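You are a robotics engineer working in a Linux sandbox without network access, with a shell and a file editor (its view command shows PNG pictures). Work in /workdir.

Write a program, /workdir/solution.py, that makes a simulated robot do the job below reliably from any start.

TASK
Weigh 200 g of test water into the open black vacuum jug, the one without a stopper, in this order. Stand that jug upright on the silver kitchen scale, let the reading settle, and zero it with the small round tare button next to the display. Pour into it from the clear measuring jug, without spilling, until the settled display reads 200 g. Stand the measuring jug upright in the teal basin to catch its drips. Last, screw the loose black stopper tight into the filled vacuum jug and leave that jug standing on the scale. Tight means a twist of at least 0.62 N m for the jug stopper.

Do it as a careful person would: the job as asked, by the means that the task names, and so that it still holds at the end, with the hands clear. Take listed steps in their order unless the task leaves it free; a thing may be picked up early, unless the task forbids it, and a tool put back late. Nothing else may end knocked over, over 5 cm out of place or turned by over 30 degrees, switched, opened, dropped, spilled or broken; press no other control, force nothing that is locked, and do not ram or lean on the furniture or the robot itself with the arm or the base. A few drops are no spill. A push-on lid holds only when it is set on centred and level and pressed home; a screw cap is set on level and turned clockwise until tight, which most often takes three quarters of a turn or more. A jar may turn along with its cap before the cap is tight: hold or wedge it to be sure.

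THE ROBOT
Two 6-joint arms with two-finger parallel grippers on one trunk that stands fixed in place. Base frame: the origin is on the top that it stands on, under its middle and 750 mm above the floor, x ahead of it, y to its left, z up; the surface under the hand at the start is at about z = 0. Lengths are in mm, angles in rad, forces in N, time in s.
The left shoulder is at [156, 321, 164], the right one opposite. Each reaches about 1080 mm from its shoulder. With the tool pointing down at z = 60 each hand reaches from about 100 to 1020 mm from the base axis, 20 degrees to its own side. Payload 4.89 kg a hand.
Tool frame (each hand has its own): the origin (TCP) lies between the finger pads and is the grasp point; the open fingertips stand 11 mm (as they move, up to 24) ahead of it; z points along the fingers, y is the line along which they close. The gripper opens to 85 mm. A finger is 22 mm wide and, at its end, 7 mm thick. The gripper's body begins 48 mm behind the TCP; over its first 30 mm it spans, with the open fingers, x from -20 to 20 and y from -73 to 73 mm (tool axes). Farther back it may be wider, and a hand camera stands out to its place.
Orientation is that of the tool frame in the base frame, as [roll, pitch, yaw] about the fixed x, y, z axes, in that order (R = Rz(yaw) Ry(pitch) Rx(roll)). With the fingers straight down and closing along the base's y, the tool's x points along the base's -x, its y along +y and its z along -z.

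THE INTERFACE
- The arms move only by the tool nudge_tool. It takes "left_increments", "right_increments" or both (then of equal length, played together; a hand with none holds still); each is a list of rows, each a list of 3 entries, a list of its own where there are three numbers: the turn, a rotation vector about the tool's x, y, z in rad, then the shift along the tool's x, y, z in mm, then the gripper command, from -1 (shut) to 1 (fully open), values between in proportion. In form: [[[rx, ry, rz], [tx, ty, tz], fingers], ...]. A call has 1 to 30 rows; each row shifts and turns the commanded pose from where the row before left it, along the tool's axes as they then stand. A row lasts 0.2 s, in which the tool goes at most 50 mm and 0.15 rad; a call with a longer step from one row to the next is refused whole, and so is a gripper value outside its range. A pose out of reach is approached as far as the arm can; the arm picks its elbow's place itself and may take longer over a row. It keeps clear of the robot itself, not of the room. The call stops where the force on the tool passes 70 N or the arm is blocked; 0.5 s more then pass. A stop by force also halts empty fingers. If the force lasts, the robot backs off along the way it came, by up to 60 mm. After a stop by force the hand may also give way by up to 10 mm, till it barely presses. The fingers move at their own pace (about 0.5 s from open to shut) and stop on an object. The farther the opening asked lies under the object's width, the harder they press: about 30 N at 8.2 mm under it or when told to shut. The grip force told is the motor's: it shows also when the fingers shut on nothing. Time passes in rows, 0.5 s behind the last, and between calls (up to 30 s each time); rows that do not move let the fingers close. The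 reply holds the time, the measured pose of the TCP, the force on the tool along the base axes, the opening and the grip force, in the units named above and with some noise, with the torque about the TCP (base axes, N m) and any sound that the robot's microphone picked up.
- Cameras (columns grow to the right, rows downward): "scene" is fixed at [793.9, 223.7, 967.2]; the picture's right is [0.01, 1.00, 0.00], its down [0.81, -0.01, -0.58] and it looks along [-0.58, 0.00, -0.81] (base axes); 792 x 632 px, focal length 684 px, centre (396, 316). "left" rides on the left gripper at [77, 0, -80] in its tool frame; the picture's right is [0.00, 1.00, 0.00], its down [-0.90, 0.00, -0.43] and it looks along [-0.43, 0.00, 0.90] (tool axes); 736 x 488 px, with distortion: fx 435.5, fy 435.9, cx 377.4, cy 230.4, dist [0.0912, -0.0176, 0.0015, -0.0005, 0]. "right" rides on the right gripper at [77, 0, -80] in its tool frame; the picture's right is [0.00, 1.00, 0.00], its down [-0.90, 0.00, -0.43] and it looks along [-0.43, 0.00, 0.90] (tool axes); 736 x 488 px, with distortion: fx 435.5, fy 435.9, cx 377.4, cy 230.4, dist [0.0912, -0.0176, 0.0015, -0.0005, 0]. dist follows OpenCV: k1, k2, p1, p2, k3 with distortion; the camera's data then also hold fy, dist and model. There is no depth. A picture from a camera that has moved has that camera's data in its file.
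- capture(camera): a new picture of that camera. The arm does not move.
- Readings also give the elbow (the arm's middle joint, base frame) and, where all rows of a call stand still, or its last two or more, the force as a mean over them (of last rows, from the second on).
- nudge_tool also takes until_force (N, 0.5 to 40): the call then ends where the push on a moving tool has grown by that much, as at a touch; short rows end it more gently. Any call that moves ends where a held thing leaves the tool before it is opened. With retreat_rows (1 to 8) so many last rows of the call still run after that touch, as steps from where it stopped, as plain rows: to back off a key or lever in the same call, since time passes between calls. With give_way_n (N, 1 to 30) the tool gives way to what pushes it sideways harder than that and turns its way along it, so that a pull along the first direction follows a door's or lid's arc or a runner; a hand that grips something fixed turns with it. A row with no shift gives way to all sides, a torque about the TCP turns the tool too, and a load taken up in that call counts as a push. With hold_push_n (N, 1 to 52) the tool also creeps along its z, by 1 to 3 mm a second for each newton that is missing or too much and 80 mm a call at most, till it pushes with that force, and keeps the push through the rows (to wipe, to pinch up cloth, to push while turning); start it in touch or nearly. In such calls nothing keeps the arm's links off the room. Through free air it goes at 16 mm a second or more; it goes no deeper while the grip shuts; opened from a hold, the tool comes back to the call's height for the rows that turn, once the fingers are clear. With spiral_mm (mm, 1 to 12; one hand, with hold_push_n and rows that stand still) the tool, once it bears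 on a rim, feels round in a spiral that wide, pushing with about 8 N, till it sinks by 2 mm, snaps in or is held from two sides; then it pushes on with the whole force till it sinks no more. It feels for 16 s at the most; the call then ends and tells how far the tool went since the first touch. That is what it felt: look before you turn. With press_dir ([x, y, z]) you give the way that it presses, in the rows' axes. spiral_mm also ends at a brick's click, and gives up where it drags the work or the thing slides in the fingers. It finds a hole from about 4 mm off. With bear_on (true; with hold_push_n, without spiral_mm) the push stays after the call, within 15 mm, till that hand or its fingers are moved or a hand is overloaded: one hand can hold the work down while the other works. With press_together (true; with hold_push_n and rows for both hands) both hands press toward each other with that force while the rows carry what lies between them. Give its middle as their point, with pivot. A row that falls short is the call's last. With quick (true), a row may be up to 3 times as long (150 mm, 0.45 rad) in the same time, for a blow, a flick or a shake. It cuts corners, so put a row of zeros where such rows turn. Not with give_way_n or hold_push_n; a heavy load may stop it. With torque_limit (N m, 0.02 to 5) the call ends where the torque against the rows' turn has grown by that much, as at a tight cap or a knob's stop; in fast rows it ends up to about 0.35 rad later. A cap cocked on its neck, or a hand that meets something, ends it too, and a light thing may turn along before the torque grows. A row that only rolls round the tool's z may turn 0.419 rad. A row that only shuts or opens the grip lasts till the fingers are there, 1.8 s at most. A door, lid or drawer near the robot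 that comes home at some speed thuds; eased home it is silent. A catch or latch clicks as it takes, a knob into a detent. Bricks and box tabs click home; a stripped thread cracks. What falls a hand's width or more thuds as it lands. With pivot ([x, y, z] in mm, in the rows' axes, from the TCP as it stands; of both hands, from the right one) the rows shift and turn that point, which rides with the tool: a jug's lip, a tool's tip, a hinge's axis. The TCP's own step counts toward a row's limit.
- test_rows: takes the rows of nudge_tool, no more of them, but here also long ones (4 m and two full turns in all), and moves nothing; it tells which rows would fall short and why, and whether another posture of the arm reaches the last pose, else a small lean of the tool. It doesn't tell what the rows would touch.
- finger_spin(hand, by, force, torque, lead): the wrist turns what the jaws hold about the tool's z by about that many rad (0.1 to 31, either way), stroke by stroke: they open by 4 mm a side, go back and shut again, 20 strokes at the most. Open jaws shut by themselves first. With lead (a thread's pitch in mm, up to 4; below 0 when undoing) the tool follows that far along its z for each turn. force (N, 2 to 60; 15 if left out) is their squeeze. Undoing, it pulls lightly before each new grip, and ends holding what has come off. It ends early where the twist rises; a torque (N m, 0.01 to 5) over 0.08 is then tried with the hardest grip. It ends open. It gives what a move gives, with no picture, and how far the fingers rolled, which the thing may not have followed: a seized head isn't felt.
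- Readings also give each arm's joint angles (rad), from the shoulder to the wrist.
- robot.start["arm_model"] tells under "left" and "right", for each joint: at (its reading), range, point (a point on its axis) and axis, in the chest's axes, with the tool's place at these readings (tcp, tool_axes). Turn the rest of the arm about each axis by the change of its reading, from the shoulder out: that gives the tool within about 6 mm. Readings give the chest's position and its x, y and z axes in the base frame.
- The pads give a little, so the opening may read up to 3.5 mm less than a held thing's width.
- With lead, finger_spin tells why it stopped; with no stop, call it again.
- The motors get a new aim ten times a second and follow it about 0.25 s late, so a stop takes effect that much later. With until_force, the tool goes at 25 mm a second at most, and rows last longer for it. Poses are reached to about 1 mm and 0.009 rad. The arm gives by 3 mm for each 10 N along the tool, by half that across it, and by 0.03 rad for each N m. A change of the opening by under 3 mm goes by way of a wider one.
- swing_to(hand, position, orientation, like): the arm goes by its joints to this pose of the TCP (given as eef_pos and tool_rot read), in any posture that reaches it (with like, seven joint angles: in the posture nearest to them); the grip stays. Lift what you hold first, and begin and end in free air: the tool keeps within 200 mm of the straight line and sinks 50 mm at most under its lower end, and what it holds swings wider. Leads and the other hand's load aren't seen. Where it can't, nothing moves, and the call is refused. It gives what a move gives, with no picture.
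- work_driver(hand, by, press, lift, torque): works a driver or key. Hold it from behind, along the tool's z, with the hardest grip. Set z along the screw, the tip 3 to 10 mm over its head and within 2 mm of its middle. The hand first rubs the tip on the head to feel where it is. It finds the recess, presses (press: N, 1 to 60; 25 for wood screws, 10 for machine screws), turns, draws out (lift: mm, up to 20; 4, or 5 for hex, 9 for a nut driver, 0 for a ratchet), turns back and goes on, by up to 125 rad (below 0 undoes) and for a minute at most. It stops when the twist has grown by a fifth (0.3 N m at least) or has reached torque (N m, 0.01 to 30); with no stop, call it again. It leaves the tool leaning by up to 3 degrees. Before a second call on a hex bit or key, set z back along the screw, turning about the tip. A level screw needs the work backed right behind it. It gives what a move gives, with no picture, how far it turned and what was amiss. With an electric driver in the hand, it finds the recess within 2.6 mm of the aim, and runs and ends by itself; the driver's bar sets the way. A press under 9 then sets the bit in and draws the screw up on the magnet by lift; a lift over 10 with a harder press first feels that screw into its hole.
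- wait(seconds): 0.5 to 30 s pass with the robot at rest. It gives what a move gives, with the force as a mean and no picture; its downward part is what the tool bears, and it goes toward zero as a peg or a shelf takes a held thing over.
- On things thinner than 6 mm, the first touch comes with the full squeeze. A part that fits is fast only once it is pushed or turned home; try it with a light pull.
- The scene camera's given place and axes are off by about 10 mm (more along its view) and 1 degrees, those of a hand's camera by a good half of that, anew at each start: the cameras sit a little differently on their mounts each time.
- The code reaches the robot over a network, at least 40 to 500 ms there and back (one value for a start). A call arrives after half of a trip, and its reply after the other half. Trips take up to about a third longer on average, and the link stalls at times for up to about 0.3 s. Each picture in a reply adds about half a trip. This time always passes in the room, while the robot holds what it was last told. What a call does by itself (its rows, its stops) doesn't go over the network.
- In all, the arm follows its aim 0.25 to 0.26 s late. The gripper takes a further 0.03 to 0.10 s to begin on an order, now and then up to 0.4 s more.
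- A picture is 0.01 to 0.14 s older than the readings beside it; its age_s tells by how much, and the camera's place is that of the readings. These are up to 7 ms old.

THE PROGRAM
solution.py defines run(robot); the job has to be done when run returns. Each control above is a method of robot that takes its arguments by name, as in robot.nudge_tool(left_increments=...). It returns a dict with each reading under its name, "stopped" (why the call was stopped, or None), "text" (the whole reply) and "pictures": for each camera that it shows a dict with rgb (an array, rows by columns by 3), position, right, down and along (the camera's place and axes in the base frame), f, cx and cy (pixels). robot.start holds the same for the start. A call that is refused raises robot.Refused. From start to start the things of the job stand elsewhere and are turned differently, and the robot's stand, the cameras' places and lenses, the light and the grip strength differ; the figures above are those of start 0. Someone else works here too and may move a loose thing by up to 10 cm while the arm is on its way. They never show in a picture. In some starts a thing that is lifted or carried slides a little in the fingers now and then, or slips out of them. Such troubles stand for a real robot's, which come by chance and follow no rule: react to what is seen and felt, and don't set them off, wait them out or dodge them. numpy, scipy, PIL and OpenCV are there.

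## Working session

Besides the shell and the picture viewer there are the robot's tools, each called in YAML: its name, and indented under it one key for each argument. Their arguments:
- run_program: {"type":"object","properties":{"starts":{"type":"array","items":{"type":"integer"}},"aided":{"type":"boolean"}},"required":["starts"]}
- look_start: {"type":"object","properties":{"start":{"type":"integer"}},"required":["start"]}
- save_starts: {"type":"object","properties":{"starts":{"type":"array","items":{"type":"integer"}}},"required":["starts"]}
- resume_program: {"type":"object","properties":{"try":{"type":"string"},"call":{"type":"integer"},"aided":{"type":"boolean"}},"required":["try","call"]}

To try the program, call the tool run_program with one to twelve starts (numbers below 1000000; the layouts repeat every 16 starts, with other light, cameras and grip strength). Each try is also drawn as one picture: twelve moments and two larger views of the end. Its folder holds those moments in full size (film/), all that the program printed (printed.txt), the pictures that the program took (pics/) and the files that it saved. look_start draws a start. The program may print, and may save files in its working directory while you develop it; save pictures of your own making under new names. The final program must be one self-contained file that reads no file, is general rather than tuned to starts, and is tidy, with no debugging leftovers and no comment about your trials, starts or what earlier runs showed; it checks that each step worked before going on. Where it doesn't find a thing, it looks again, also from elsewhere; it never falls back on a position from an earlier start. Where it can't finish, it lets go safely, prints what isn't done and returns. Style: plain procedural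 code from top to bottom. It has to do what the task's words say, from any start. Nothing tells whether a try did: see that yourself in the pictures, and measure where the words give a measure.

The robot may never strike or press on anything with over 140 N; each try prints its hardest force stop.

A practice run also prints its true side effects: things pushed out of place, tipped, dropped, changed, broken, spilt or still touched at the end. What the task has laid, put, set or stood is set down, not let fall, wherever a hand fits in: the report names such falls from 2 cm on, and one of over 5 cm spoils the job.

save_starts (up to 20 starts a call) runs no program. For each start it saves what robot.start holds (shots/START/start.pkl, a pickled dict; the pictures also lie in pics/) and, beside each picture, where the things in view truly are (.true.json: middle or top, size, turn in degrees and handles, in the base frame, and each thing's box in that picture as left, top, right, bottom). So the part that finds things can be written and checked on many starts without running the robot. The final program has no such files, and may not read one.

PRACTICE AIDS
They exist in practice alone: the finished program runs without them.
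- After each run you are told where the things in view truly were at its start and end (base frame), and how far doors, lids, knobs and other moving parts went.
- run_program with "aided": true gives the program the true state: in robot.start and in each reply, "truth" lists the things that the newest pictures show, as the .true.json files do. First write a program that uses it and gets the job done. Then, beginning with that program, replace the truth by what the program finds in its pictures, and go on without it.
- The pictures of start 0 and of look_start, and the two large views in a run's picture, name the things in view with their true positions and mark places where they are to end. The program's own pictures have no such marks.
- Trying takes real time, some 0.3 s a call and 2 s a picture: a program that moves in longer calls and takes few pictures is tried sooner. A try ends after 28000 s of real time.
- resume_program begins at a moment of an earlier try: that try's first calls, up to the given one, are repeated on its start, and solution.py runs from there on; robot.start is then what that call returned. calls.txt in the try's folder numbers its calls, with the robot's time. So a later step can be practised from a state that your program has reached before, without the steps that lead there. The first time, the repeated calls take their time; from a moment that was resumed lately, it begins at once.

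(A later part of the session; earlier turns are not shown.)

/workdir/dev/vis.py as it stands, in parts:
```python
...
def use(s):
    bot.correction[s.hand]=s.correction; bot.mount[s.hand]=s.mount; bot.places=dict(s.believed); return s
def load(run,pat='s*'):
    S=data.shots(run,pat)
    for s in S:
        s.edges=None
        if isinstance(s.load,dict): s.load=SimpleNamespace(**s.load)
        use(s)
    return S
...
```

```bash
cd /workdir; sed -n 1,310p src/c_job.py
```

```text
# ---------------------------------------------------------------- taking and setting down

def load_at(name, grasp, place):
    """A thing as the load of a hand that grasps it at its place."""
    return SimpleNamespace(name=name, pose=compose(inverse(grasp), frame(place)))


def holding(load, pose):
    """The tool's pose that brings its load into a pose."""
    return compose(pose, inverse(load.pose))


def close_in(hand, pose):
    """The last stretch towards a thing, on which nothing may be touched."""
    if feel(hand, pose, 6, 8):
        raise Setback(f"the {hand} fingers met something on their way")
    trim(hand, pose)


def grip(hand, name, narrowest, widest):
    if not narrowest < set_fingers(hand, SHUT) < widest:
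        raise Setback(f"the fingers did not get hold of the {WORDS[name]}")


def release(hand, distance=70.0):
    """Open the fingers and draw them back."""
    bot.load[hand] = None
    set_fingers(hand, OPEN if width(hand) > 40 else HANDLE_OPENING)
    move(hand, backed_off(bot.aim[hand], distance), speed=25)


def set_down(hand, place, slack=14.0):
    """Lower the load from over its place until that bears it, and let go if this is within the slack of its height."""
    load = bot.load[hand]
    goal = holding(load, frame(place))
    trim(hand, raised(goal, max(compose(bot.aim[hand], load.pose)[0][2] - place[2], 12)))
    if not feel(hand, raised(goal, 10), 5.5, 8):
        feel(hand, raised(goal, -18), 5.5, 2)
    if abs(measured(hand)[0][2] - goal[0][2]) > slack:
        move(hand, raised(bot.aim[hand], 20), speed=10)
        raise Setback(f"the {WORDS[load.name]} did not come to stand where it should")
    bot.places[load.name] = place
    release(hand)


def clear_hands():
    """Put back whatever the hands carry, let go and withdraw."""
    for hand in sorted(REST, key=lambda hand: bool(bot.load[hand])):
        try:
            wait(0.5)
            bot.aim[hand], load = measured(hand), bot.load[hand]
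            if load and width(hand) > 5:
                above = raised(holding(load, frame(bot.places[load.name])), 35)
                if np.linalg.norm(above[0][:2] - bot.aim[hand][0][:2]) > 15:
                    travel(hand, above, least=-15.0, **CARRYING)
                if load.name in GOOD_HOLD:
                    with suppress(Setback):
                        check_load(hand, ignore=SLIDE)
                set_down(hand, bot.places[load.name], np.inf)
            elif bot.aim[hand][0][2] < 260:
                release(hand)
            bot.load[hand] = None
            set_fingers(hand, OPEN)
            travel(hand, (REST[hand], tool_axes(pi)), least=-15.0)
        except (Setback, bot.robot.Refused) as trouble:
            print(f"The {hand} hand could not withdraw: {trouble}.")


# ---------------------------------------------------------------- finding everything

def survey():
    """Look the bench over with both hands, calibrate their cameras on it and find the things."""
    for hand in REST:
        get_ready(hand)
    shots = []
    for skew in (0, 25):
        for hand in ("right", "left"):
            shots += overview(hand, skew)
            rest(hand)
            calibrate(hand, [shot for shot in shots if shot.hand == hand])
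        missing = [name for name in WORDS if not locate(name, shots) and name != "stack"]
        if not missing:
            return
    raise Setback(f"the {WORDS[missing[0]]} is not to be seen")


def look_again():
    """After a setback, see where everything stands now."""
    shots = []
    for hand in ("right", "left"):
        shots += overview(hand)
        rest(hand)
    for name in ("scale", "jug", "measure", "basin", "stopper", "stack"):
        if shots and name in bot.places and bot.places[name][2] < JUG_TOP / 2 and not locate(name, shots, FAR):
            locate(name, shots)


# ---------------------------------------------------------------- the vacuum jug onto the scale

def jug_grips():
    """Poses, in the jug's frame, that take it by the collar with the fingers clear of spout and handle."""
    collar = (JUG_TOP + 0.5) * UP
    yield from ((collar, tool_axes(side)) for side in (pi, 0.0))
    for lean, skew, end in product(radians([12, 20]), radians([0, -35, 35]), (pi, 0.0)):
        yield from ((collar, tool_axes(side + skew, lean, end + skew)) for side in (pi, 0.0))


def jug_way(grasp, load, goal, lift, aside, laps, turn_first):
    """A way that carries the jug low over the bench to above its goal."""
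    first, last = (raised(pose, lift - compose(pose, load.pose)[0][2]) for pose in (grasp, holding(load, frame(goal))))
    across = np.cross(UP, last[0] - first[0]) / max(np.linalg.norm(last[0] - first[0]), 1.0)
    middle = [((first[0] + last[0]) / 2 + aside * across, (first, last)[turn_first][1])] if turn_first is not None else []
    return route([first, *middle, last], laps, speed=25)


def plan_jug_move(hand, jug, goal):
    """The grip on the jug, the goal for it and the kind of way there that leave most room."""
    room, carry_room = obstacles(["jug"]), obstacles(["jug", "scale"])
    points = on_thing(jug, surface("jug"))
    body = cKDTree(points[points[:, 2] < jug[2] + 180])

    def room_for(relative, place):
        reach = [raised(compose(frame(place), relative), height) for height in (50, 25, 0)]
        return min(room_at(hand, reach, room), room_at(hand, reach, body) + 8 if place is jug else np.inf)

    def rate(plan):
        relative, end, kind, fixed = plan
        grasp = compose(frame(jug), relative)
        load = load_at("jug", grasp, jug)
        return min(fixed, room_at(hand, jug_way(grasp, load, end, *kind)[::2], carry_room, load))

    goals = [goal + (0, 0, 0, angle) for angle in radians([0, -12, 12])]
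    ends = [(relative, end, min(room_for(relative, jug), room_for(relative, end))) for relative in jug_grips() for end in goals]
    ends = sorted(ends, key=lambda entry: -min(entry[2], 15))[:12]
    kinds = [(lift, aside, laps, turn_first) for lift in (PAN[2] + 12, 75) for laps in (0, 1)
             for aside, turn_first in [(0, None), *product((0, 60, -60, 110, -110), (0, 1))]]
    return roomiest(((relative, end, kind, fixed) for kind in kinds for relative, end, fixed in ends), rate,
                    min(10.0, ends[0][2]))[:3]


def jug_goal():
    """The middle of the pan, a little away from the tare button, with the handle pointing ahead."""
    return np.r_[on_thing(bot.places["scale"], PAN + (5, 3, 0)), 0.0]


def stands_on_pan():
    off = bot.places["jug"] - jug_goal()
    return abs(off[2]) < 1 and np.linalg.norm(off[:2]) < 14 and abs(wrap(off[3])) < radians(22)


def stand_jug_on_scale():
    hand = "left"
    set_fingers(hand, OPEN)
    find(hand, "scale")
    jug = find(hand, "jug")
    if stands_on_pan():
        return
    watched = try_travel("right", looking("right", WATCH, [on_thing(bot.places["scale"], PAN)]))
    relative, goal, kind = plan_jug_move(hand, jug, jug_goal())
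    travel(hand, raised(compose(frame(jug), relative), 50))
    jug = confirm(hand, "jug")
    grasp = compose(frame(jug), relative)
    trim(hand, raised(grasp, 50))
    close_in(hand, grasp)
    grip(hand, "jug", 75, 82)
    bot.load[hand] = load_at("jug", grasp, jug)
    way = jug_way(grasp, bot.load[hand], goal, *kind)
    move(hand, way[0], speed=12)
    if weight(hand) < 2:
        raise Setback("the vacuum jug did not come up")
    go(hand, way)
    if watched:
        confirm("right", "scale", 8)
    set_down(hand, goal)
    confirm(hand, "jug", 10)
    if not stands_on_pan():
        raise Setback("the vacuum jug does not stand in the middle of the scale")


# ---------------------------------------------------------------- the tare button

def tare_press(away, lean, lean_to, skew):
    """The pose in which the shut fingers just touch the button, leaning away from the jug."""
    tip = on_thing(bot.places["scale"], BUTTON) - 5.5 * heading(away + lean_to)
    return backed_off((tip, tool_axes(away + skew, lean, away + lean_to)), fingertip(SHUT))


def tare_approach(press):
    """Down past the jug, and the last stretch along the fingers."""
    return [raised(backed_off(press, 40), height) for height in (190, 150, 110, 70, 35, 0)] + [press]


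def zero_scale():
    hand = "left"
    rest("right")
    face_display()
    if not bot.tare_pressed and settled_grams() < 100:
        raise Setback("the scale does not bear the vacuum jug")
    set_fingers(hand, SHUT)
    away = np.arctan2(*(bot.places["scale"] - bot.places["jug"])[1::-1])
    room = obstacles(["scale"])
    options = list(product(radians([12, 9, 15]), radians([0, 25, 50, 75, -20]), radians([-20, 0, 20, -40])))
    manner = roomiest(options, lambda option: room_at(hand, tare_approach(tare_press(away, *option)), room, other=NOTHING))
    above, *_, near, _ = tare_approach(tare_press(away, *manner))
    rest("right", taken_up(hand, [bot.aim[hand], above, near]))
    travel(hand, above)
    move(hand, near, speed=30)
    confirm(hand, "scale")
    press = tare_press(away, *manner)
    trim(hand, backed_off(press, 40))
    close_in(hand, backed_off(press, 8))
    wait(1.5)
    bot.tare_pressed = True
    feel(hand, backed_off(press, -8), 5, 1.5)
    go(hand, route([bot.aim[hand], near, above], speed=30))
    set_fingers(hand, OPEN)
    face_display()
    if settled_grams() != 0:
        raise Setback("the display does not show zero")


# ---------------------------------------------------------------- pouring

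def measure_grasp(measure):
    """The pads on the handle's top bar and the fingertips against the wall, which keeps the jug from sagging."""
    return on_thing(measure, (77, 0, 122)), tool_axes(measure[3] + pi, radians(35), measure[3])


def measure_pinch(measure):
    """The pads on the handle's top bar and the wrist over the jug, so that the arm hardly moves as the jug turns."""
    return on_thing(measure, (86, 0, 133)), tool_axes(measure[3] + pi, radians(20), measure[3] + pi)


def find_measure():
    facing = np.degrees(bot.places["measure"][3]) + 180
    sides = (facing + side for side in (-110, -60, 0, 60, 110, 180))
    return find("right", "measure", sorted(sides, key=lambda side: -cos(radians(side))))


def turn_measure():
    """If the arm has no room behind the handle, slide the measuring jug round where it stands."""
    hand = "right"
    measure, room = bot.places["measure"], obstacles(["measure"])

    def arc(start, angle):
        shares = (1 - cos(np.linspace(0, pi, int(abs(angle) / 0.035) + 2))) / 2
        return [raised(measure_pinch(start + (0, 0, 0, share * angle)), 1) for share in shares]

    def rate(angle):
        grasp = measure_grasp(measure + (0, 0, 0, angle))
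        return min(room_at(hand, [backed_off(grasp, 75), grasp, raised(grasp, 130)], room),
                   room_at(hand, arc(measure, angle)[::4], room, load_at("measure", measure_pinch(measure), measure))
                   if angle else np.inf)

    angle = roomiest(radians([0, 30, -30, 50, -50, 70, -70, 90, -90, 110, -110]), rate, 12)
    if angle:
        travel(hand, raised(measure_pinch(measure), 90))
        measure = confirm(hand, "measure")
        trim(hand, raised(measure_pinch(measure), 40))
        close_in(hand, measure_pinch(measure))
        grip(hand, "measure", 18, 25)
        go(hand, arc(measure, angle))
        bot.places["measure"] = measure + (0, 0, 0, angle)
        release(hand)


def take_measure():
    hand = "right"
    travel(hand, backed_off(measure_grasp(bot.places["measure"]), 75))
    grasp = measure_grasp(confirm(hand, "measure"))
    trim(hand, backed_off(grasp, 75))
    close_in(hand, backed_off(grasp, 12))
    measure = confirm(hand, "measure", 4)
    grasp = measure_grasp(measure)
    set_fingers(hand, 30)
    move(hand, (grasp[0] - 3 * heading(measure[3]), grasp[1]), speed=4)
    grip(hand, "measure", 18, 25)
    bot.load[hand] = load_at("measure", grasp, measure)
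    move(hand, raised(bot.aim[hand], 18), speed=5)
    if weight(hand) < 1.5:
        raise Setback("the measuring jug did not come up")
    if check_load(hand) > 20:
        raise Setback("the measuring jug hangs askew in the fingers")


def pouring_pose(load, towards, tilt):
    """The tool's pose for a tilt of the measuring jug, in degrees. The lip comes over the mouth before water can flow."""
    ahead = np.interp(tilt, [0, 25, 45], [-100, -52, 4])
    above = np.interp(tilt, [0, 45, 52, 60, 70], [75, 42, 30, 22, 16])
    lip = bot.places["jug"][:3] + (JUG_TOP + above) * UP + ahead * heading(towards)
    rotation = turn(heading(towards + pi / 2) * radians(tilt)) @ turn(UP * (towards + pi))
    return holding(load, (lip - rotation @ MEASURE_LIP, rotation))


def tip(tilt, degrees_a_row=1.2, back_after=None):
    """Ease the measuring jug to a tilt; if a number of seconds is given, stay there for so long and come back."""
    shares = (1 - cos(np.linspace(0, pi, int(1.6 * abs(tilt - bot.tilt) / degrees_a_row) + 2))) / 2
    poses = [pouring_pose(bot.load["right"], bot.towards, bot.tilt + share * (tilt - bot.tilt)) for share in shares]
    if back_after is None:
        bot.tilt = tilt
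    else:
        poses += poses[-1:] * round(back_after / 0.2) + poses[-2::-1]
    go("right", poses[1:])


def re_aim():
    """If the measuring jug has slid in the fingers, bring its lip back over the mouth, a little short of running."""
    if check_load("right", 0, SLIDE):
        bot.brink -= 1.5
        bot.tilt = min(bot.tilt, bot.brink)
```

```bash
cd /workdir; sed -n 310,620p src/c_job.py; cat dev/hook_log.py; cat dev/brief.sh
```

```text
        bot.tilt = min(bot.tilt, bot.brink)
        move("right", pouring_pose(bot.load["right"], bot.towards, bot.tilt), speed=8, spin_speed=0.03)


def watch_stream():
    """Watch the display until the water runs slowly. Tells the grams still missing, or 0 if they are about to come."""
    missing, rise = TARGET_GRAMS - grams_shown(), np.inf
    while missing > 3 and rise > missing / 10:
        wait(0.5)
        rise = missing - (TARGET_GRAMS - grams_shown())
        missing -= rise
        if missing <= rise + 1:
            return 0
    return missing


def stream(missing):
    """Tip further in steps that shrink with what is missing, until only the last grams are."""
    for _ in range(40):
        if missing <= LAST_GRAMS or bot.brink > STEEPEST_TILT:
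            return
        re_aim()
        bot.brink += np.clip(0.6 * missing / GRAMS_A_DEGREE, 0.25, 2.5)
        tip(bot.brink, 0.6)
        missing = watch_stream()


def dose():
    """Pour most of the water in a stream and the rest in dashes, after each of which the display settles."""
    missing = TARGET_GRAMS - settled_grams()
    for _ in range(25):
        if missing <= 0:
            return
        if bot.brink > STEEPEST_TILT:
            break
        if missing > LAST_GRAMS:
            stream(missing)
            bot.brink -= 0.2
            tip(bot.brink - 5)
        else:
            re_aim()
            tip(bot.brink, back_after=0.4 * missing)
        before, missing = missing, TARGET_GRAMS - settled_grams()
        if before - missing < before / 3:
            bot.brink += 0.2
    raise Setback(f"the display does not rise above {TARGET_GRAMS - missing} g")


def pour():
    hand = "right"
    rest("left")
    set_fingers(hand, HANDLE_OPENING)
    find_measure()
    turn_measure()
    measure, tilts = bot.places["measure"], np.arange(READY_TILT, 76, 5)
    load, room = load_at("measure", measure_grasp(measure), measure), obstacles(["measure"])
    bot.towards = roomiest(radians([90, 105, 75, 120, 60]),
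                           lambda a: room_at(hand, [pouring_pose(load, a, tilt) for tilt in tilts], room, load, NOTHING), 10)
    face_display(np.vstack([taken_up(hand, [pouring_pose(load, bot.towards, tilt) for tilt in tilts[::3]], load),
                            taken_up(hand, [raised(measure_grasp(measure), height) for height in (0, 130)])]))
    if settled_grams() >= TARGET_GRAMS:
        return
    take_measure()
    move(hand, raised(bot.aim[hand], 130), speed=20)
    bot.tilt = READY_TILT
    travel(hand, pouring_pose(bot.load[hand], bot.towards, bot.tilt), **CARRYING)
    for _ in range(TRIES):
        check_load(hand)
        confirm("left", "scale")
        confirm("left", "jug")
        trim(hand, pouring_pose(bot.load[hand], bot.towards, bot.tilt))
        try:
            bot.brink = max(DRY_TILT, bot.brink - 1)
            tip(max(DRY_TILT, bot.brink - 5), 2.6)
            trim(hand, bot.aim[hand])
            dose()
        finally:
            if width(hand) > 5:
                tip(min(bot.tilt, DRY_TILT), 2.0)
                tip(READY_TILT, 2.6)
        grams = settled_grams()
        if grams > TARGET_GRAMS:
            print(f"The display reads {grams} g.")
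        if grams >= TARGET_GRAMS:
            return
    raise Setback(f"the display keeps falling below {TARGET_GRAMS} g")


# ---------------------------------------------------------------- the measuring jug into the basin

def place_in_basin(angle):
    return np.r_[bot.places["basin"][:3] + BASIN_FLOOR * UP - 12 * heading(angle), angle]


def stand_measure_in_basin():
    hand = "right"
    if not bot.load[hand]:
        find(hand, "basin")
        if np.linalg.norm((find_measure() - bot.places["basin"])[:2]) < 30:
            return
        set_fingers(hand, HANDLE_OPENING)
        turn_measure()
        take_measure()
        move(hand, raised(bot.aim[hand], 80), speed=20)
    load, room = bot.load[hand], obstacles(["basin"])
    for _ in range(TRIES):
        basin = bot.places["basin"]
        angle = roomiest(radians([-90, -70, -110, -50, -130, -30]), lambda a: room_at(
            hand, [raised(holding(load, frame(place_in_basin(a))), height) for height in (70, 35, 0)], room))
        travel(hand, raised(holding(load, frame(place_in_basin(angle))), 70), **CARRYING)
        if not locate("basin", [look(hand)], FAR):
            raise Setback("the basin is no longer where it was")
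        if np.linalg.norm(bot.places["basin"] - basin) < 8:
            break
    check_load(hand, 0)
    set_down(hand, place_in_basin(angle))
    measure = confirm(hand, "measure", 12)
    if np.linalg.norm((measure - bot.places["basin"])[:2]) > 30:
        raise Setback("the measuring jug does not stand in the basin")


# ---------------------------------------------------------------- the stopper

def stopper_grasp(place):
    """The grasp on the stopper's rim, with the camera on the side to which the place is headed."""
    return place[:3] + STOPPER_GRIP * UP, tool_axes(place[3])


def in_mouth(side, depth):
    """The stopper's place when it is so deep in the jug's mouth."""
    return np.r_[bot.places["jug"][:3] + (JUG_TOP - depth) * UP, side]


def stopper_depth(hand):
    return bot.places["jug"][2] + JUG_TOP - compose(measured(hand), bot.load[hand].pose)[0][2]


def take_stopper():
    hand = "right"
    stopper = find(hand, "stopper", (0, 50, -50, 90, -90))
    room = obstacles(["stopper"])
    side = roomiest(radians([180, 210, 150, 240, 120, 270, 90, 60, 300]), lambda a: room_at(
        hand, [raised(stopper_grasp(np.r_[stopper[:3], a]), height) for height in (240, 180, 120, 60, 30, 0)], room))
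    travel(hand, raised(stopper_grasp(np.r_[stopper[:3], side]), 240))
    move(hand, raised(bot.aim[hand], -190))
    stopper = np.r_[confirm(hand, "stopper")[:3], side]
    grasp = stopper_grasp(stopper)
    trim(hand, raised(grasp, 50))
    close_in(hand, grasp)
    grip(hand, "stopper", 67, 74)
    bot.places["stopper"], bot.load[hand] = stopper, load_at("stopper", grasp, stopper)
    move(hand, raised(grasp, 15), speed=8)
    if check_load(hand, ignore=SLIDE):
        raise Setback("the stopper lies askew in the fingers")
    move(hand, raised(grasp, 240), speed=30)


def insert_stopper():
    """Set the stopper level into the mouth, down onto the thread."""
    hand = "right"
    set_fingers(hand, OPEN)
    rest("left", taken_up(hand, [stopper_grasp(in_mouth(radians(270), depth)) for depth in (0, -90)]))
    find(hand, "jug", (90, 130, 45, 0, 180))
    take_stopper()
    load, room = bot.load[hand], obstacles(["jug"])

    def at_depth(side, depth):
        return holding(load, frame(in_mouth(side, depth)))

    side = roomiest(radians([270, 240, 300, 210, 180]), lambda a: room_at(hand, [at_depth(a, -50), at_depth(a, 12)], room))
    travel(hand, at_depth(side, -50))
    for _ in range(TRIES):
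        confirm(hand, "jug")
        if check_load(hand, 0, SLIDE):
            raise Setback("the stopper has slid in the fingers")
        move(hand, at_depth(side, -6), speed=15)
        trim(hand, at_depth(side, -6), 0.5)
        if feel(hand, at_depth(side, 20), 6, 1.5) and stopper_depth(hand) > 7:
            bot.places["stopper"] = in_mouth(side, stopper_depth(hand))
            release(hand, 50)
            return
        move(hand, at_depth(side, -50), speed=15)
    raise Setback("the stopper does not go into the mouth")


def hold_handle(other):
    """The right hand keeps the vacuum jug from turning."""
    hand = "right"
    jug, room = bot.places["jug"], obstacles(["jug"])
    options = [(on_thing(jug, (95, 0, 152)), tool_axes(jug[3], radians(lean), jug[3])) for lean in (40, 46, 34, 52)]
    grasp = roomiest(options, lambda pose: room_at(hand, [backed_off(pose, d) for d in (70, 35, 0)], room, other=other))
    travel(hand, backed_off(grasp, 70))
    set_fingers(hand, HANDLE_OPENING)
    trim(hand, backed_off(grasp, 70))
    close_in(hand, grasp)
    grip(hand, "jug", 12, 30)


def twist():
    """The torque with which the stopper resists being turned clockwise."""
    return float(reading("left", "torque")[2])


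def twist_on(angle):
    """Turn the stopper clockwise under a light push. Tells whether the final torque stopped that."""
    hand = "left"
    position, rotation = bot.aim[hand]
    axis = compose(bot.aim[hand], bot.load[hand].pose)[0]
    poses = [(axis + spin @ (position - axis), spin @ rotation) for spin in (turn(-angle * k / 10 * UP) for k in range(1, 11))]
    why = follow(hand, poses, hold_push_n=SCREW_PUSH, torque_limit=max(0.1, FINAL_TORQUE - twist()))
    if why and "torque" not in why:
        raise Setback(f"the stopper could not be turned ({why})")
    return bool(why) or twist() > FINAL_TORQUE - 0.1


def screw_stroke(angle):
    """One stroke of the wrist. Tells whether the stopper has come tight, which a second, slow twist must bear out."""
    while angle >= 0.64:
        angle -= 0.64
        if twist_on(0.64):
            angle -= 0.3
            if twist_on(0.3):
                return True
    return False


def screw_stopper_tight():
    hand = "left"
    set_fingers(hand, OPEN)
    room, last = obstacles(["jug", "stopper"]), bot.places["jug"][3] + radians(60)
    depth = in_mouth(0, 0)[2] - bot.places["stopper"][2]

    def stroke(first):
        return [stopper_grasp(in_mouth(side, depth)) for side in np.linspace(first, last, 12)]

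    first = roomiest(last + radians([230, 195, 160, 120]), lambda a: room_at(hand, stroke(a), room, other=NOTHING), 10)
    rest("right")
    travel(hand, raised(stopper_grasp(in_mouth(first, depth)), 50))
    hold_handle(taken_up(hand, stroke(first)))
    confirm(hand, "jug")
    for _ in range(5):
        close_in(hand, stopper_grasp(in_mouth(first, depth)))
        grip(hand, "stopper", 67, 74)
        bot.load[hand] = load_at("stopper", bot.aim[hand], in_mouth(first, depth))
        try:
            tight = screw_stroke(first - last)
            depth = stopper_depth(hand)
        finally:
            bot.places["stopper"] = in_mouth(first, depth)
            move(hand, raised(bot.aim[hand], 0.3 * SCREW_PUSH))
            release(hand, 20)
        if tight:
            break
        side = place_of(bot.aim[hand])[3]
        go(hand, [(bot.aim[hand][0], tool_axes(a)) for a in np.linspace(first - (first - side) % (2 * pi), first, 30)])
    else:
        raise Setback("the stopper does not come tight")
    if depth < 13:
        raise Setback("the stopper is stuck before it is home")
    release("right")
    move(hand, raised(bot.aim[hand], 60))
    rest("right")
    confirm(hand, "jug", 10)
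    move(hand, raised(bot.aim[hand], 120))


# ---------------------------------------------------------------- the job

STEPS = [
    ("find the things", survey),
    ("stand the vacuum jug on the scale", stand_jug_on_scale),
    ("zero the scale", zero_scale),
    (f"pour {TARGET_GRAMS} g of water", pour),
    ("stand the measuring jug in the basin", stand_measure_in_basin),
    ("set the stopper into the vacuum jug", insert_stopper),
    ("screw the stopper tight", screw_stopper_tight),
]


def run(robot):
    connect(robot)
    for number, (words, step) in enumerate(STEPS):
        for attempt in range(TRIES):
            try:
                if attempt and number:
                    look_again()
                    if number > 1 and not stands_on_pan():
                        stand_jug_on_scale()
                step()
                break
            except (Setback, robot.Refused) as trouble:
                print(f"Trying to {words}: {trouble}.")
                clear_hands()
        else:
            print("Not done: " + "; ".join(words for words, _ in STEPS[number:]) + ".")
            return
    print("The job is done.")


# ======== DEV HOOK (logging only; perception is the real one) ========
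import sys, os, pickle, re, traceback, time as _time
DEBUG = True
bot.ocr = []; bot.q = (0, 0, (np.zeros(3), np.eye(3)))
sys.stdout = open("log.txt", "w", buffering=1)
np.set_printoptions(precision=2, suppress=True, linewidth=200)
TRUE = {}
def true_place(name):
    key = {'jug': 'vacuum jug', 'measure': 'measuring jug', 'basin': 'plastic basin', 'stopper': 'jug stopper', 'scale': 'kitchen scale tare button', 'stack': 'jug base'}[name]
    t = TRUE.get(key)
    if name == 'basin' and 'basin' in TRUE: return np.r_[TRUE['basin']['top'][:2], 0, 0]
    if t is None: return None
    c = np.array(t['centre'], float); a = radians(t.get('yaw', 0)); z = t.get('foot_top_z', [0])[0]
    if name == 'jug': return np.r_[(c+19*heading(a))[:2], z, wrap(a+pi)]
    if name == 'measure': return np.r_[(c-15*heading(a))[:2], z, a]
    if name == 'scale': return np.r_[c[:2], 0, radians(TRUE.get('kitchen scale pan', TRUE.get('kitchen scale', {'yaw': -90}))['yaw']+90)]
    return np.r_[c[:2], z if name == 'stopper' else 0, 0]
def say(*a): print('%d %.0fs' % (bot.robot.n, bot.reply['time']), *a)
def who(k=2):
    f = sys._getframe(k); L = []
    while f and len(L) < 3 and f.f_code.co_name not in ('run', '<module>'):
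        if not f.f_code.co_name.startswith(('w_', '<')): L.append(f.f_code.co_name)
        f = f.f_back
    return '<'.join(L)
class Spy:
    def __init__(s, robot): s.r = robot; s.start = robot.start; s.Refused = robot.Refused; s.note(robot.start); s.n = 0
    def note(s, r):
        for t in r.get('truth', []): TRUE[t['name']] = t
        s.last = r.get('truth', [])
        return r
    def __getattr__(s, k):
        def w_call(**kw):
            s.n += 1
            r = s.note(getattr(s.r, k)(**kw))
            if r.get('stopped') and 'as much as was asked' not in r['stopped']: say('   STOP', who(), r['stopped'][:300])
            h = [l for l in r.get('text', '').split('\n') if l.startswith('heard') or 'out of reach' in l]
            if h: say('   ', h, who())
            return r
        return w_call
def wrapped(name):
    def deco(f):
        old = globals()[name]
        def w_f(*a, **k): return f(old, *a, **k)
        f.__code__ = f.__code__.replace(co_name='w_'+name); globals()[name] = w_f
    return deco
@wrapped('look')
def _(old, hand, *a):
    shot = old(hand, *a)
    d = dict(vars(shot)); d.update(v2=True, truth=dict(TRUE), seen=[t['name'] for t in bot.robot.last], places={n: true_place(n) for n in WORDS}, believed=dict(bot.places),
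        mount=bot.mount[hand], correction=bot.correction[hand], rgb=cv2.imencode('.png', shot.rgb)[1], load=shot.load and dict(vars(shot.load)), tilt=getattr(bot, 'tilt', 0))
    w = who().split('<'); f = sys._getframe(2); nm = f.f_locals.get('name', '')
    pickle.dump(d, open('s%03d_%s_%s.pkl' % (bot.robot.n, hand[0], '_'.join([w[0], nm] if nm else w[:2])), 'wb'))
    return shot
@wrapped('calibrate')
def _(old, hand, shots):
    old(hand, shots); say('calib', hand, len(shots), bot.correction[hand][0], 500*turn_vector(bot.correction[hand][1]))
@wrapped('best_place')
def _(old, name, shots, last=None, reach=None):
    p, q = old(name, shots, last, reach); t = true_place(name); e = ''
    if t is not None:
        e = p-t; e[3] = np.degrees(wrap(e[3])) if name in ('jug', 'measure', 'scale') else 0; e = 'err %s' % np.round(e, 1)
    say('place', name, who(), len(shots), reach, np.round(np.r_[p[:3], np.degrees(p[3])], 1), 'q %.2f' % q, e, 'LOW' if q < GOOD_FIT[name] else '')
    return p, q
@wrapped('check_load')
def _(old, hand, *a, **k):
    c = old(hand, *a, **k); l = bot.load[hand]; P = compose(measured(hand), l.pose); t = TRUE.get(WORDS[l.name] if l.name == 'measure' else 'jug stopper'); e = ''
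    if t: e = 'err %s tilt %.1f true %s' % (np.round(carried(P, (15, 0, 72.5) if l.name == 'measure' else (0, 0, 16.5))-t['centre'], 1), np.degrees(np.arccos(min(1, P[1][2, 2]))), t['tilt'])
    say('load', l.name, who(), 'change %.1f%s' % (bot.change, '' if c else '-'), 'q %.2f' % bot.q[0], np.round(bot.q[2][0], 1), '%.1f' % np.degrees(turn_vector(bot.q[2][1])[1]), 'w', width(hand), e)
    return c
@wrapped('grams_shown')
def _(old):
    g = old(); say('grams', g, 'tilt %.2f' % getattr(bot, 'tilt', 0), 'brink %.2f' % bot.brink, 'real %.2f' % (np.degrees(np.arccos(min(1, compose(measured('right'), bot.load['right'].pose)[1][2, 2]))) if bot.load['right'] else 0), 'ocr', np.round(bot.ocr[-1][1:], 2) if bot.ocr else '')
    return g
@wrapped('set_fingers')
def _(old, hand, o):
    w = old(hand, o)
    if o == SHUT: say('shut', hand, who(), w, reading(hand, 'force'))
    return w
@wrapped('weight')
def _(old, hand):
    w = old(hand); say('weight', hand, w); return w
@wrapped('feel')
def _(old, hand, pose, *a):
    r = old(hand, pose, *a)
    if r: say('touch', hand, who(), measured(hand)[0], 'short by', measured(hand)[0]-pose[0], reading(hand, 'force'))
    return r
@wrapped('trim')
def _(old, hand, pose, *a):
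    n, e0 = bot.robot.n, measured(hand)[0]-bot.aim[hand][0]; old(hand, pose, *a)
    if TRIMLOG: say('trim', who(), bot.robot.n-n, e0, measured(hand)[0]-pose[0])
@wrapped('follow')
def _(old, hand, poses, **k):
    r = old(hand, poses, **k)
    if np.linalg.norm(measured(hand)[0]-bot.aim[hand][0]) > 8 or (r and 'as much as was asked' not in r): say('   OFF', who(), len(poses), measured(hand)[0], bot.aim[hand][0], joint_angles(hand), [l for l in bot.reply.get('text', '').split('\n') if not l.startswith(('left_', 'right_', 'chest', 'time', 'truth'))][:4])
    if 'torque_limit' in k: say('turn q7 %.2f' % joint_angles(hand)[6], measured(hand)[0]-in_mouth(0, 0)[:3]-STOPPER_GRIP*UP, reading(hand, 'force'), reading(hand, 'torque'), 'R', reading('right', 'force'), reading('right', 'torque'), 'lim %.2f' % k['torque_limit'])
    return r
@wrapped('roomiest')
def _(old, options, rate, enough=15.0, least=-4.0):
    seen = []
    def w_r(o):
        seen.append(rate(o)); return seen[-1]
    try: return old(options, w_r, enough, least)
    finally:
        if max(seen) < enough or len(seen) > 14: say('   room', who(), len(seen), '%.0f' % max(seen))
TRIMLOG = False
@wrapped('run')
def _(old, robot):
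    try: old(Spy(robot))
    except Exception: traceback.print_exc(file=sys.stdout)
    say('end')
#!/bin/bash
# short digest of runs: setbacks, lows, slides, dosing tail
for r in "$@"; do echo "=== $r"; grep -hE "^Trying|^Not done|^The |LOW|STOP|out of reach|Traceback|Error|thud|crack|could not" runs/$r/log.txt | cut -c1-210
awk '/ grams / && $6>40 {printf "g%s@%s/%s ", $4,$6,$8} / load / {c=$0; sub(/.*change /,"",c); sub(/ .*/,"",c); if (c+0>4.5) printf "[%s %s] ",$4,c} END{print ""}' runs/$r/log.txt | python3 -c "
import sys,itertools
w=sys.stdin.read().split(); print(' '.join(k for k,_ in itertools.groupby(w))[-${N:-900}:])"; done
```

```bash
cd /workdir; cat dev/vis.py; ls runs | tail -30; grep -n "set_down\|stand_jug\|weight\|shut left" runs/018_start44/log.txt | head -30; ls runs/018_start44 | head -60
```

```text
import sys; sys.path.insert(0,'/workdir/dev')
from data import *
import data,time
DEBUG=False
exec(open('/workdir/src/a_motion.py').read()); exec(open('/workdir/src/b_vision.py').read())
np.set_printoptions(precision=2,suppress=True,linewidth=200)
bot.correction={}; bot.mount={}; bot.places={}
def use(s):
    bot.correction[s.hand]=s.correction; bot.mount[s.hand]=s.mount; bot.places=dict(s.believed); return s
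def load(run,pat='s*'):
    S=data.shots(run,pat)
    for s in S:
        s.edges=None
        if isinstance(s.load,dict): s.load=SimpleNamespace(**s.load)
        use(s)
    return S
def draw(s,name,pose,im=None,col=(255,0,0)):
    use(s); im=s.rgb.copy() if im is None else im
    L=outline(name,seen_from(pose,camera(s)[0])); c,r,i=project(s,carried(pose,L[:,:3]))
    for x,y in zip(c[i],r[i]): cv2.circle(im,(int(round(x)),int(round(y))),1,col,-1)
    return im
def err(p,t,name):
    d=p-t; d[3]=np.degrees(wrap(d[3])) if name in('jug','measure','scale') else 0; return d[[0,1,3]]
def true_measure(s):
    """true pose of the measuring jug from truth (tilt toward the lip assumed)"""
    t=s.truth['measuring jug']; c=np.array(t['centre'],float); h=np.array(t['handles'][0],float)
    yaw=radians(t['yaw']); R=turn(UP*yaw)@turn([0,-radians(t['tilt']),0])
    return c-R@np.array([15,0,72.5]),R
def with_blinds(s):
    """rebuild blinds for shots saved without them"""
    use(s)
    if hasattr(s,'blinds'): return s
    k=int(s.file.split('start')[-1].split('/')[0])%16
    st=pickle.load(open(f'/workdir/shots/{k}/start.pkl','rb'))
    bot.arms={h:{a:np.array(v,float) for a,v in m.items()} for h,m in st['arm_model'].items()}
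    bot.chest=np.array(st["chest axes"],float).T,np.array(st["chest position"],float)
    bot.load={'left':None,'right':None}; q=usual_posture(s.hand,tool_pose(s))
    if 'r_confirm_scale' in s.file:
        bot.places['jug']=np.r_[on_thing(bot.places['scale'],PAN+(5,3,12)),0]
    s.blinds=blinds({s.hand:q} if q is not None else {}); return s
008_start0
008_start2
009_start0
009_start2
010_start11
010_start14
011_start11
011_start6
012_start6
013_start6
014_start16
014_start17
014_start19
014_start21
014_start24
014_start30
015_start30
016_start30
017_start16
017_start17
017_start19
017_start21
017_start24
017_start28
017_start30
017_start31
018_start32
018_start35
018_start44
018_start46
9:38 110s place scale locate<find<stand_jug_on_scale 2 130.0 [ 98.  147.1   0.   -0.1] q 0.77 err [-1.  -0.9  0.  -0.1] 
10:44 120s place jug locate<find<stand_jug_on_scale 2 130.0 [339.7 518.2   0.  150.6] q 0.41 err [-1.1  0.1  0.  -1.4] 
11:45 129s    room plan_jug_move<stand_jug_on_scale 73 13
12:48 142s place jug locate<confirm<stand_jug_on_scale 1 15.0 [338.5 516.    0.  151.2] q 0.41 err [-2.3 -2.1  0.  -0.8] 
13:59 154s shut left grip<stand_jug_on_scale 77.9 [0.4 2.6 2.2]
14:61 158s weight left 4.58
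15:65 170s place scale locate<confirm<stand_jug_on_scale 1 15.0 [ 99.1 147.7   0.   -0.4] q 0.52 err [ 0.1 -0.3  0.  -0.4] 
16:72 176s touch left set_down<stand_jug_on_scale [187.8 201.9 231.1] short by [-0.28 -0.08  2.6 ] [-0.5  0.5 -2.3]
17:76 180s place jug locate<confirm<stand_jug_on_scale 1 15.0 [191.1 207.8  18.    2.1] q 0.34 err [-9.9  2.8  3.  -0.9] 
22:86 197s shut left zero_scale 0.3 [ 1.2 -0.2  0.6]
38:147 284s weight right 5.42
79:232 389s touch right set_down<stand_measure_in_basin [392.6 110.2 129.4] short by [ 1.74 -0.3  14.  ] [-0.2 -0.2 -2.9]
97:294 525s place scale locate<find<stand_jug_on_scale 2 130.0 [ 97.9 146.9   0.   -0.1] q 0.74 err [-1.1 -1.1  0.  -0.1] 
98:300 534s place jug locate<find<stand_jug_on_scale 2 130.0 [211.2 204.2  18.    3. ] q 0.41 err [ 0.1 -0.2  0.   1. ] 
99:300 534s place jug locate<find<stand_jug_on_scale 2 30.0 [220.3 208.8   0.    3.6] q 0.30 err [  9.3   4.4 -18.    1.6] 
100:300 534s place jug locate<find<stand_jug_on_scale 2 30.0 [215.  206.9   9.    3.3] q 0.32 err [ 4.   2.5 -9.   1.3] 
101:304 550s place jug locate<confirm<stand_jug_on_scale 1 15.0 [211.2 204.   18.    1.3] q 0.36 err [ 0.2 -0.3  0.  -0.7] 
102:314 563s shut left grip<stand_jug_on_scale 77.9 [0.9 2.9 2.6]
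103:316 566s weight left 4.8
104:319 568s place scale locate<confirm<stand_jug_on_scale 1 15.0 [ 98.8 148.2   0.   -0.6] q 0.62 err [-0.2  0.2  0.  -0.6] 
105:327 577s touch left set_down<stand_jug_on_scale [188.  202.5 219.3] short by [ 0.08  0.7  18.8 ] [-0.9 -0.3 -2.8]
106:331 581s place jug locate<confirm<stand_jug_on_scale 1 15.0 [188.1 201.3  18.    0.2] q 0.39 err [ 0.1 -0.4  0.  -0.8] 
122:380 663s touch right set_down<clear_hands [176.   39.1  39.6] short by [-0.86 -0.48 11.61] [-0.4  0.5  0.7]
145:458 832s touch right set_down<clear_hands [174.   39.2  34.1] short by [ 0.6   2.3  19.46] [-0.4  0.3  0.7]
169:542 1007s touch right set_down<clear_hands [173.9  39.4  37. ] short by [ 0.13 -0.43 19.91] [-0.1 -0.9  0.7]
193:623 1173s touch right set_down<clear_hands [171.4  41.9  39.9] short by [-0.7   0.71 16.52] [0.9 0.8 0.9]
calls.txt
film
film.png
log.txt
pics
printed.txt
s006_r_overview_survey.pkl
s009_r_overview_survey.pkl
s012_r_overview_survey.pkl
s016_r_overview_survey.pkl
s020_l_overview_survey.pkl
s023_l_overview_survey.pkl
s026_l_overview_survey.pkl
s030_l_overview_survey.pkl
s035_l_find_scale.pkl
s038_l_find_scale.pkl
s041_l_find_jug.pkl
s044_l_find_jug.pkl
s048_l_confirm_jug.pkl
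s065_r_confirm_scale.pkl
s076_l_confirm_jug.pkl
s080_l_face_display_zero_scale.pkl
s081_l_grams_shown_settled_grams.pkl
s083_l_grams_shown_settled_grams.pkl
s085_l_grams_shown_settled_grams.pkl
s091_l_confirm_scale.pkl
s107_l_face_display_zero_scale.pkl
s108_l_grams_shown_settled_grams.pkl
s110_l_grams_shown_settled_grams.pkl
s112_l_grams_shown_settled_grams.pkl
s117_r_find_measure.pkl
s120_r_find_measure.pkl
s123_l_face_display_pour.pkl
s124_l_grams_shown_settled_grams.pkl
s126_l_grams_shown_settled_grams.pkl
s128_l_grams_shown_settled_grams.pkl
s131_r_confirm_measure.pkl
s142_r_confirm_measure.pkl
s149_r_check_load_take_measure.pkl
s153_r_check_load_pour.pkl
s155_l_confirm_scale.pkl
s157_l_confirm_jug.pkl
s163_l_grams_shown_settled_grams.pkl
s165_l_grams_shown_settled_grams.pkl
s167_l_grams_shown_settled_grams.pkl
s168_r_check_load_re_aim.pkl
s170_l_grams_shown_watch_stream.pkl
s172_l_grams_shown_watch_stream.pkl
s173_r_check_load_re_aim.pkl
s175_l_grams_shown_watch_stream.pkl
s177_l_grams_shown_settled_grams.pkl
s179_l_grams_shown_settled_grams.pkl
s181_l_grams_shown_settled_grams.pkl
s182_r_check_load_re_aim.pkl
s184_l_grams_shown_watch_stream.pkl
s186_l_grams_shown_settled_grams.pkl
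s188_l_grams_shown_settled_grams.pkl
s190_l_grams_shown_settled_grams.pkl
s192_l_grams_shown_settled_grams.pkl
s194_l_grams_shown_settled_grams.pkl
```

```bash
cd /workdir; ls runs/01[78]*/s*_r_confirm_scale.pkl; grep -h "touch left set_down<stand" runs/01[478]*/log.txt; cat > dev/t_slide.py <<'EOF'
exec(open('/workdir/dev/vis.py').read())
import glob,re
ims=[]
for f in sorted(glob.glob('/workdir/runs/01[78]*/s*_r_confirm_scale.pkl')):
    run=f.split('/')[-2]; s=load(run,f.split('/')[-1][:4]+'*')[0]; use(s)
    t=s.truth['vacuum jug']
    print(run,f[-28:],t.get('tilt'),t['centre'],t.get('yaw'),t.get('foot_top_z'), 'scale',s.believed['scale'])
EOF
python3 dev/t_slide.py; grep -n "^6[0-9]\|^7[0-9]" runs/018_start44/calls.txt | cut -c1-200
```

```text
runs/017_start16/s095_r_confirm_scale.pkl
runs/017_start17/s060_r_confirm_scale.pkl
runs/017_start19/s061_r_confirm_scale.pkl
runs/017_start21/s130_r_confirm_scale.pkl
runs/017_start24/s061_r_confirm_scale.pkl
runs/017_start28/s066_r_confirm_scale.pkl
runs/017_start28/s116_r_confirm_scale.pkl
runs/017_start28/s168_r_confirm_scale.pkl
runs/017_start28/s216_r_confirm_scale.pkl
runs/017_start30/s059_r_confirm_scale.pkl
runs/017_start31/s060_r_confirm_scale.pkl
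runs/018_start32/s063_r_confirm_scale.pkl
runs/018_start35/s059_r_confirm_scale.pkl
runs/018_start44/s065_r_confirm_scale.pkl
runs/018_start44/s319_r_confirm_scale.pkl
runs/018_start46/s065_r_confirm_scale.pkl
106 231s touch left set_down<stand_jug_on_scale [199.  202.2 225.1] short by [-0.58  0.52 18.6 ] [ 0.4 -0.1 -4. ]
146 297s touch left set_down<stand_jug_on_scale [198.3 202.  219. ] short by [-1.18  0.1  12.5 ] [-0.5  0.1 -3.4]
62 176s touch left set_down<stand_jug_on_scale [261.6  73.  219.5] short by [-0.66  0.6  13.  ] [-0.2 -0.6 -3.8]
189 351s touch left set_down<stand_jug_on_scale [234.6 -46.6 219. ] short by [-0.09 -0.25 12.5 ] [ 0.1  0.1 -2.6]
100 204s touch left set_down<stand_jug_on_scale [262.4 179.9 219.9] short by [ 0.08  0.5  19.4 ] [-0.4 -0.8 -2.7]
65 150s touch left set_down<stand_jug_on_scale [200.2 202.2 219.9] short by [ 0.37  0.11 19.4 ] [-0.6 -1.2 -3.7]
66 159s touch left set_down<stand_jug_on_scale [196.5  51.4 219.2] short by [ 0.12 -0.37 18.7 ] [ 0.2 -0.5 -2.3]
135 368s touch left set_down<stand_jug_on_scale [262.8  71.7 219.1] short by [ 0.72 -0.6  18.6 ] [-0.2 -0.5 -2. ]
68 158s touch left set_down<stand_jug_on_scale [224.9  52.4 219.6] short by [ 1.41 -0.61 19.1 ] [-0.2  0.6 -3.2]
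62 137s touch left set_down<stand_jug_on_scale [235.6 -46.6 219. ] short by [ 0.43 -0.44 18.5 ] [ 0.1 -0.6 -2.9]
65 165s touch left set_down<stand_jug_on_scale [168.3 203.2 226.4] short by [-0.27 -0.35 25.9 ] [ 0.3 -0.7 -4.3]
68 170s touch left set_down<stand_jug_on_scale [264.1 180.9 219.8] short by [-0.    1.24 19.3 ] [-0.1 -1.2 -4.1]
67 168s touch left set_down<stand_jug_on_scale [197.1  53.2 226.3] short by [ 0.99  0.1  25.8 ] [ 0.2 -1.  -3.1]
72 176s touch left set_down<stand_jug_on_scale [187.8 201.9 231.1] short by [-0.28 -0.08  2.6 ] [-0.5  0.5 -2.3]
327 577s touch left set_down<stand_jug_on_scale [188.  202.5 219.3] short by [ 0.08  0.7  18.8 ] [-0.9 -0.3 -2.8]
72 187s touch left set_down<stand_jug_on_scale [232.8 -48.1 220. ] short by [-0.57 -0.51 19.5 ] [-0.2 -0.4 -3. ]
017_start16 t16/s095_r_confirm_scale.pkl 0 [281.0, 179.0, 127.0] -179.0 [27.0, 228.0] scale [172.22 124.56   0.    -0.  ]
017_start17 t17/s060_r_confirm_scale.pkl 0 [218.0, 202.0, 130.0] 180.0 [30.0, 231.0] scale [109.58 147.49   0.    -0.  ]
017_start19 t19/s061_r_confirm_scale.pkl 0 [216.0, 51.0, 130.0] 180.0 [30.0, 231.0] scale [106.19  -2.92   0.    -0.  ]
017_start21 t21/s130_r_confirm_scale.pkl 0 [281.0, 72.0, 131.0] -179.0 [30.0, 231.0] scale [171.95  17.52   0.    -0.  ]
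017_start24 t24/s061_r_confirm_scale.pkl 1 [239.0, 55.0, 127.0] -179.0 [26.0, 229.0] scale [133.31  -1.7    0.    -0.  ]
017_start28 t28/s066_r_confirm_scale.pkl 1 [202.0, 204.0, 126.0] -178.0 [24.0, 228.0] scale [ 98.43 146.66   0.    -0.  ]
017_start28 t28/s116_r_confirm_scale.pkl 0 [206.0, 200.0, 127.0] -179.0 [26.0, 227.0] scale [ 98.41 146.63   0.    -0.  ]
017_start28 t28/s168_r_confirm_scale.pkl 1 [209.0, 202.0, 127.0] -179.0 [25.0, 229.0] scale [ 98.56 146.57   0.    -0.  ]
017_start28 t28/s216_r_confirm_scale.pkl 0 [206.0, 201.0, 126.0] -178.0 [26.0, 226.0] scale [ 98.44 146.48   0.    -0.  ]
017_start30 t30/s059_r_confirm_scale.pkl 0 [253.0, -47.0, 130.0] -180.0 [29.0, 230.0] scale [ 144.95 -100.8     0.     -0.  ]
017_start31 t31/s060_r_confirm_scale.pkl 2 [188.0, 201.0, 168.0] -178.0 [64.0, 273.0] scale [ 78.29 149.     0.    -0.01]
018_start32 t32/s063_r_confirm_scale.pkl 1 [279.0, 179.0, 127.0] -178.0 [26.0, 228.0] scale [173.93 124.94   0.    -0.  ]
018_start35 t35/s059_r_confirm_scale.pkl 1 [214.0, 53.0, 121.0] -179.0 [20.0, 223.0] scale [105.91  -1.58   0.    -0.  ]
018_start44 t44/s065_r_confirm_scale.pkl 9 [221.0, 204.0, 131.0] -177.0 [18.0, 243.0] scale [ 97.98 147.13   0.    -0.  ]
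018_start44 t44/s319_r_confirm_scale.pkl 0 [206.0, 204.0, 130.0] -179.0 [30.0, 231.0] scale [ 97.85 146.91   0.    -0.  ]
018_start46 t46/s065_r_confirm_scale.pkl 1 [253.0, -47.0, 130.0] -180.0 [29.0, 232.0] scale [ 143.14 -102.22    0.     -0.  ]
60:60 155.9 s nudge_tool
61:61 158.0 s wait
62:62 164.6 s nudge_tool
63:63 168.2 s nudge_tool
64:64 169.5 s wait
65:65 169.6 s capture
66:66 170.8 s wait
67:67 171.6 s nudge_tool
68:68 172.7 s wait
69:69 173.5 s nudge_tool
70:70 174.6 s wait
71:71 175.4 s nudge_tool
72:72 176.4 s nudge_tool
73:73 177.4 s nudge_tool
74:74 179.0 s nudge_tool
75:75 180.3 s wait
76:76 180.3 s capture
77:77 187.3 s nudge_tool
78:78 189.8 s nudge_tool
79:79 191.1 s wait
600:600 1130.2 s nudge_tool
601:601 1131.3 s wait
602:602 1132.1 s nudge_tool
603:603 1133.8 s nudge_tool
604:604 1135.2 s nudge_tool
605:605 1136.5 s wait
606:606 1136.6 s capture
607:607 1140.2 s nudge_tool
608:608 1146.1 s nudge_tool
609:609 1147.3 s wait
610:610 1147.4 s capture
611:611 1147.8 s capture
612:612 1149.3 s wait
613:613 1150.3 s nudge_tool
614:614 1151.5 s wait
615:615 1158.2 s nudge_tool
616:616 1164.4 s nudge_tool
617:617 1165.7 s wait
618:618 1165.8 s capture
619:619 1167.3 s wait
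620:620 1168.0 s nudge_tool
621:621 1169.1 s wait
622:622 1170.7 s nudge_tool
623:623 1173.0 s nudge_tool
624:624 1174.2 s nudge_tool
625:625 1175.8 s nudge_tool
626:626 1176.8 s nudge_tool
627:627 1182.0 s nudge_tool
```

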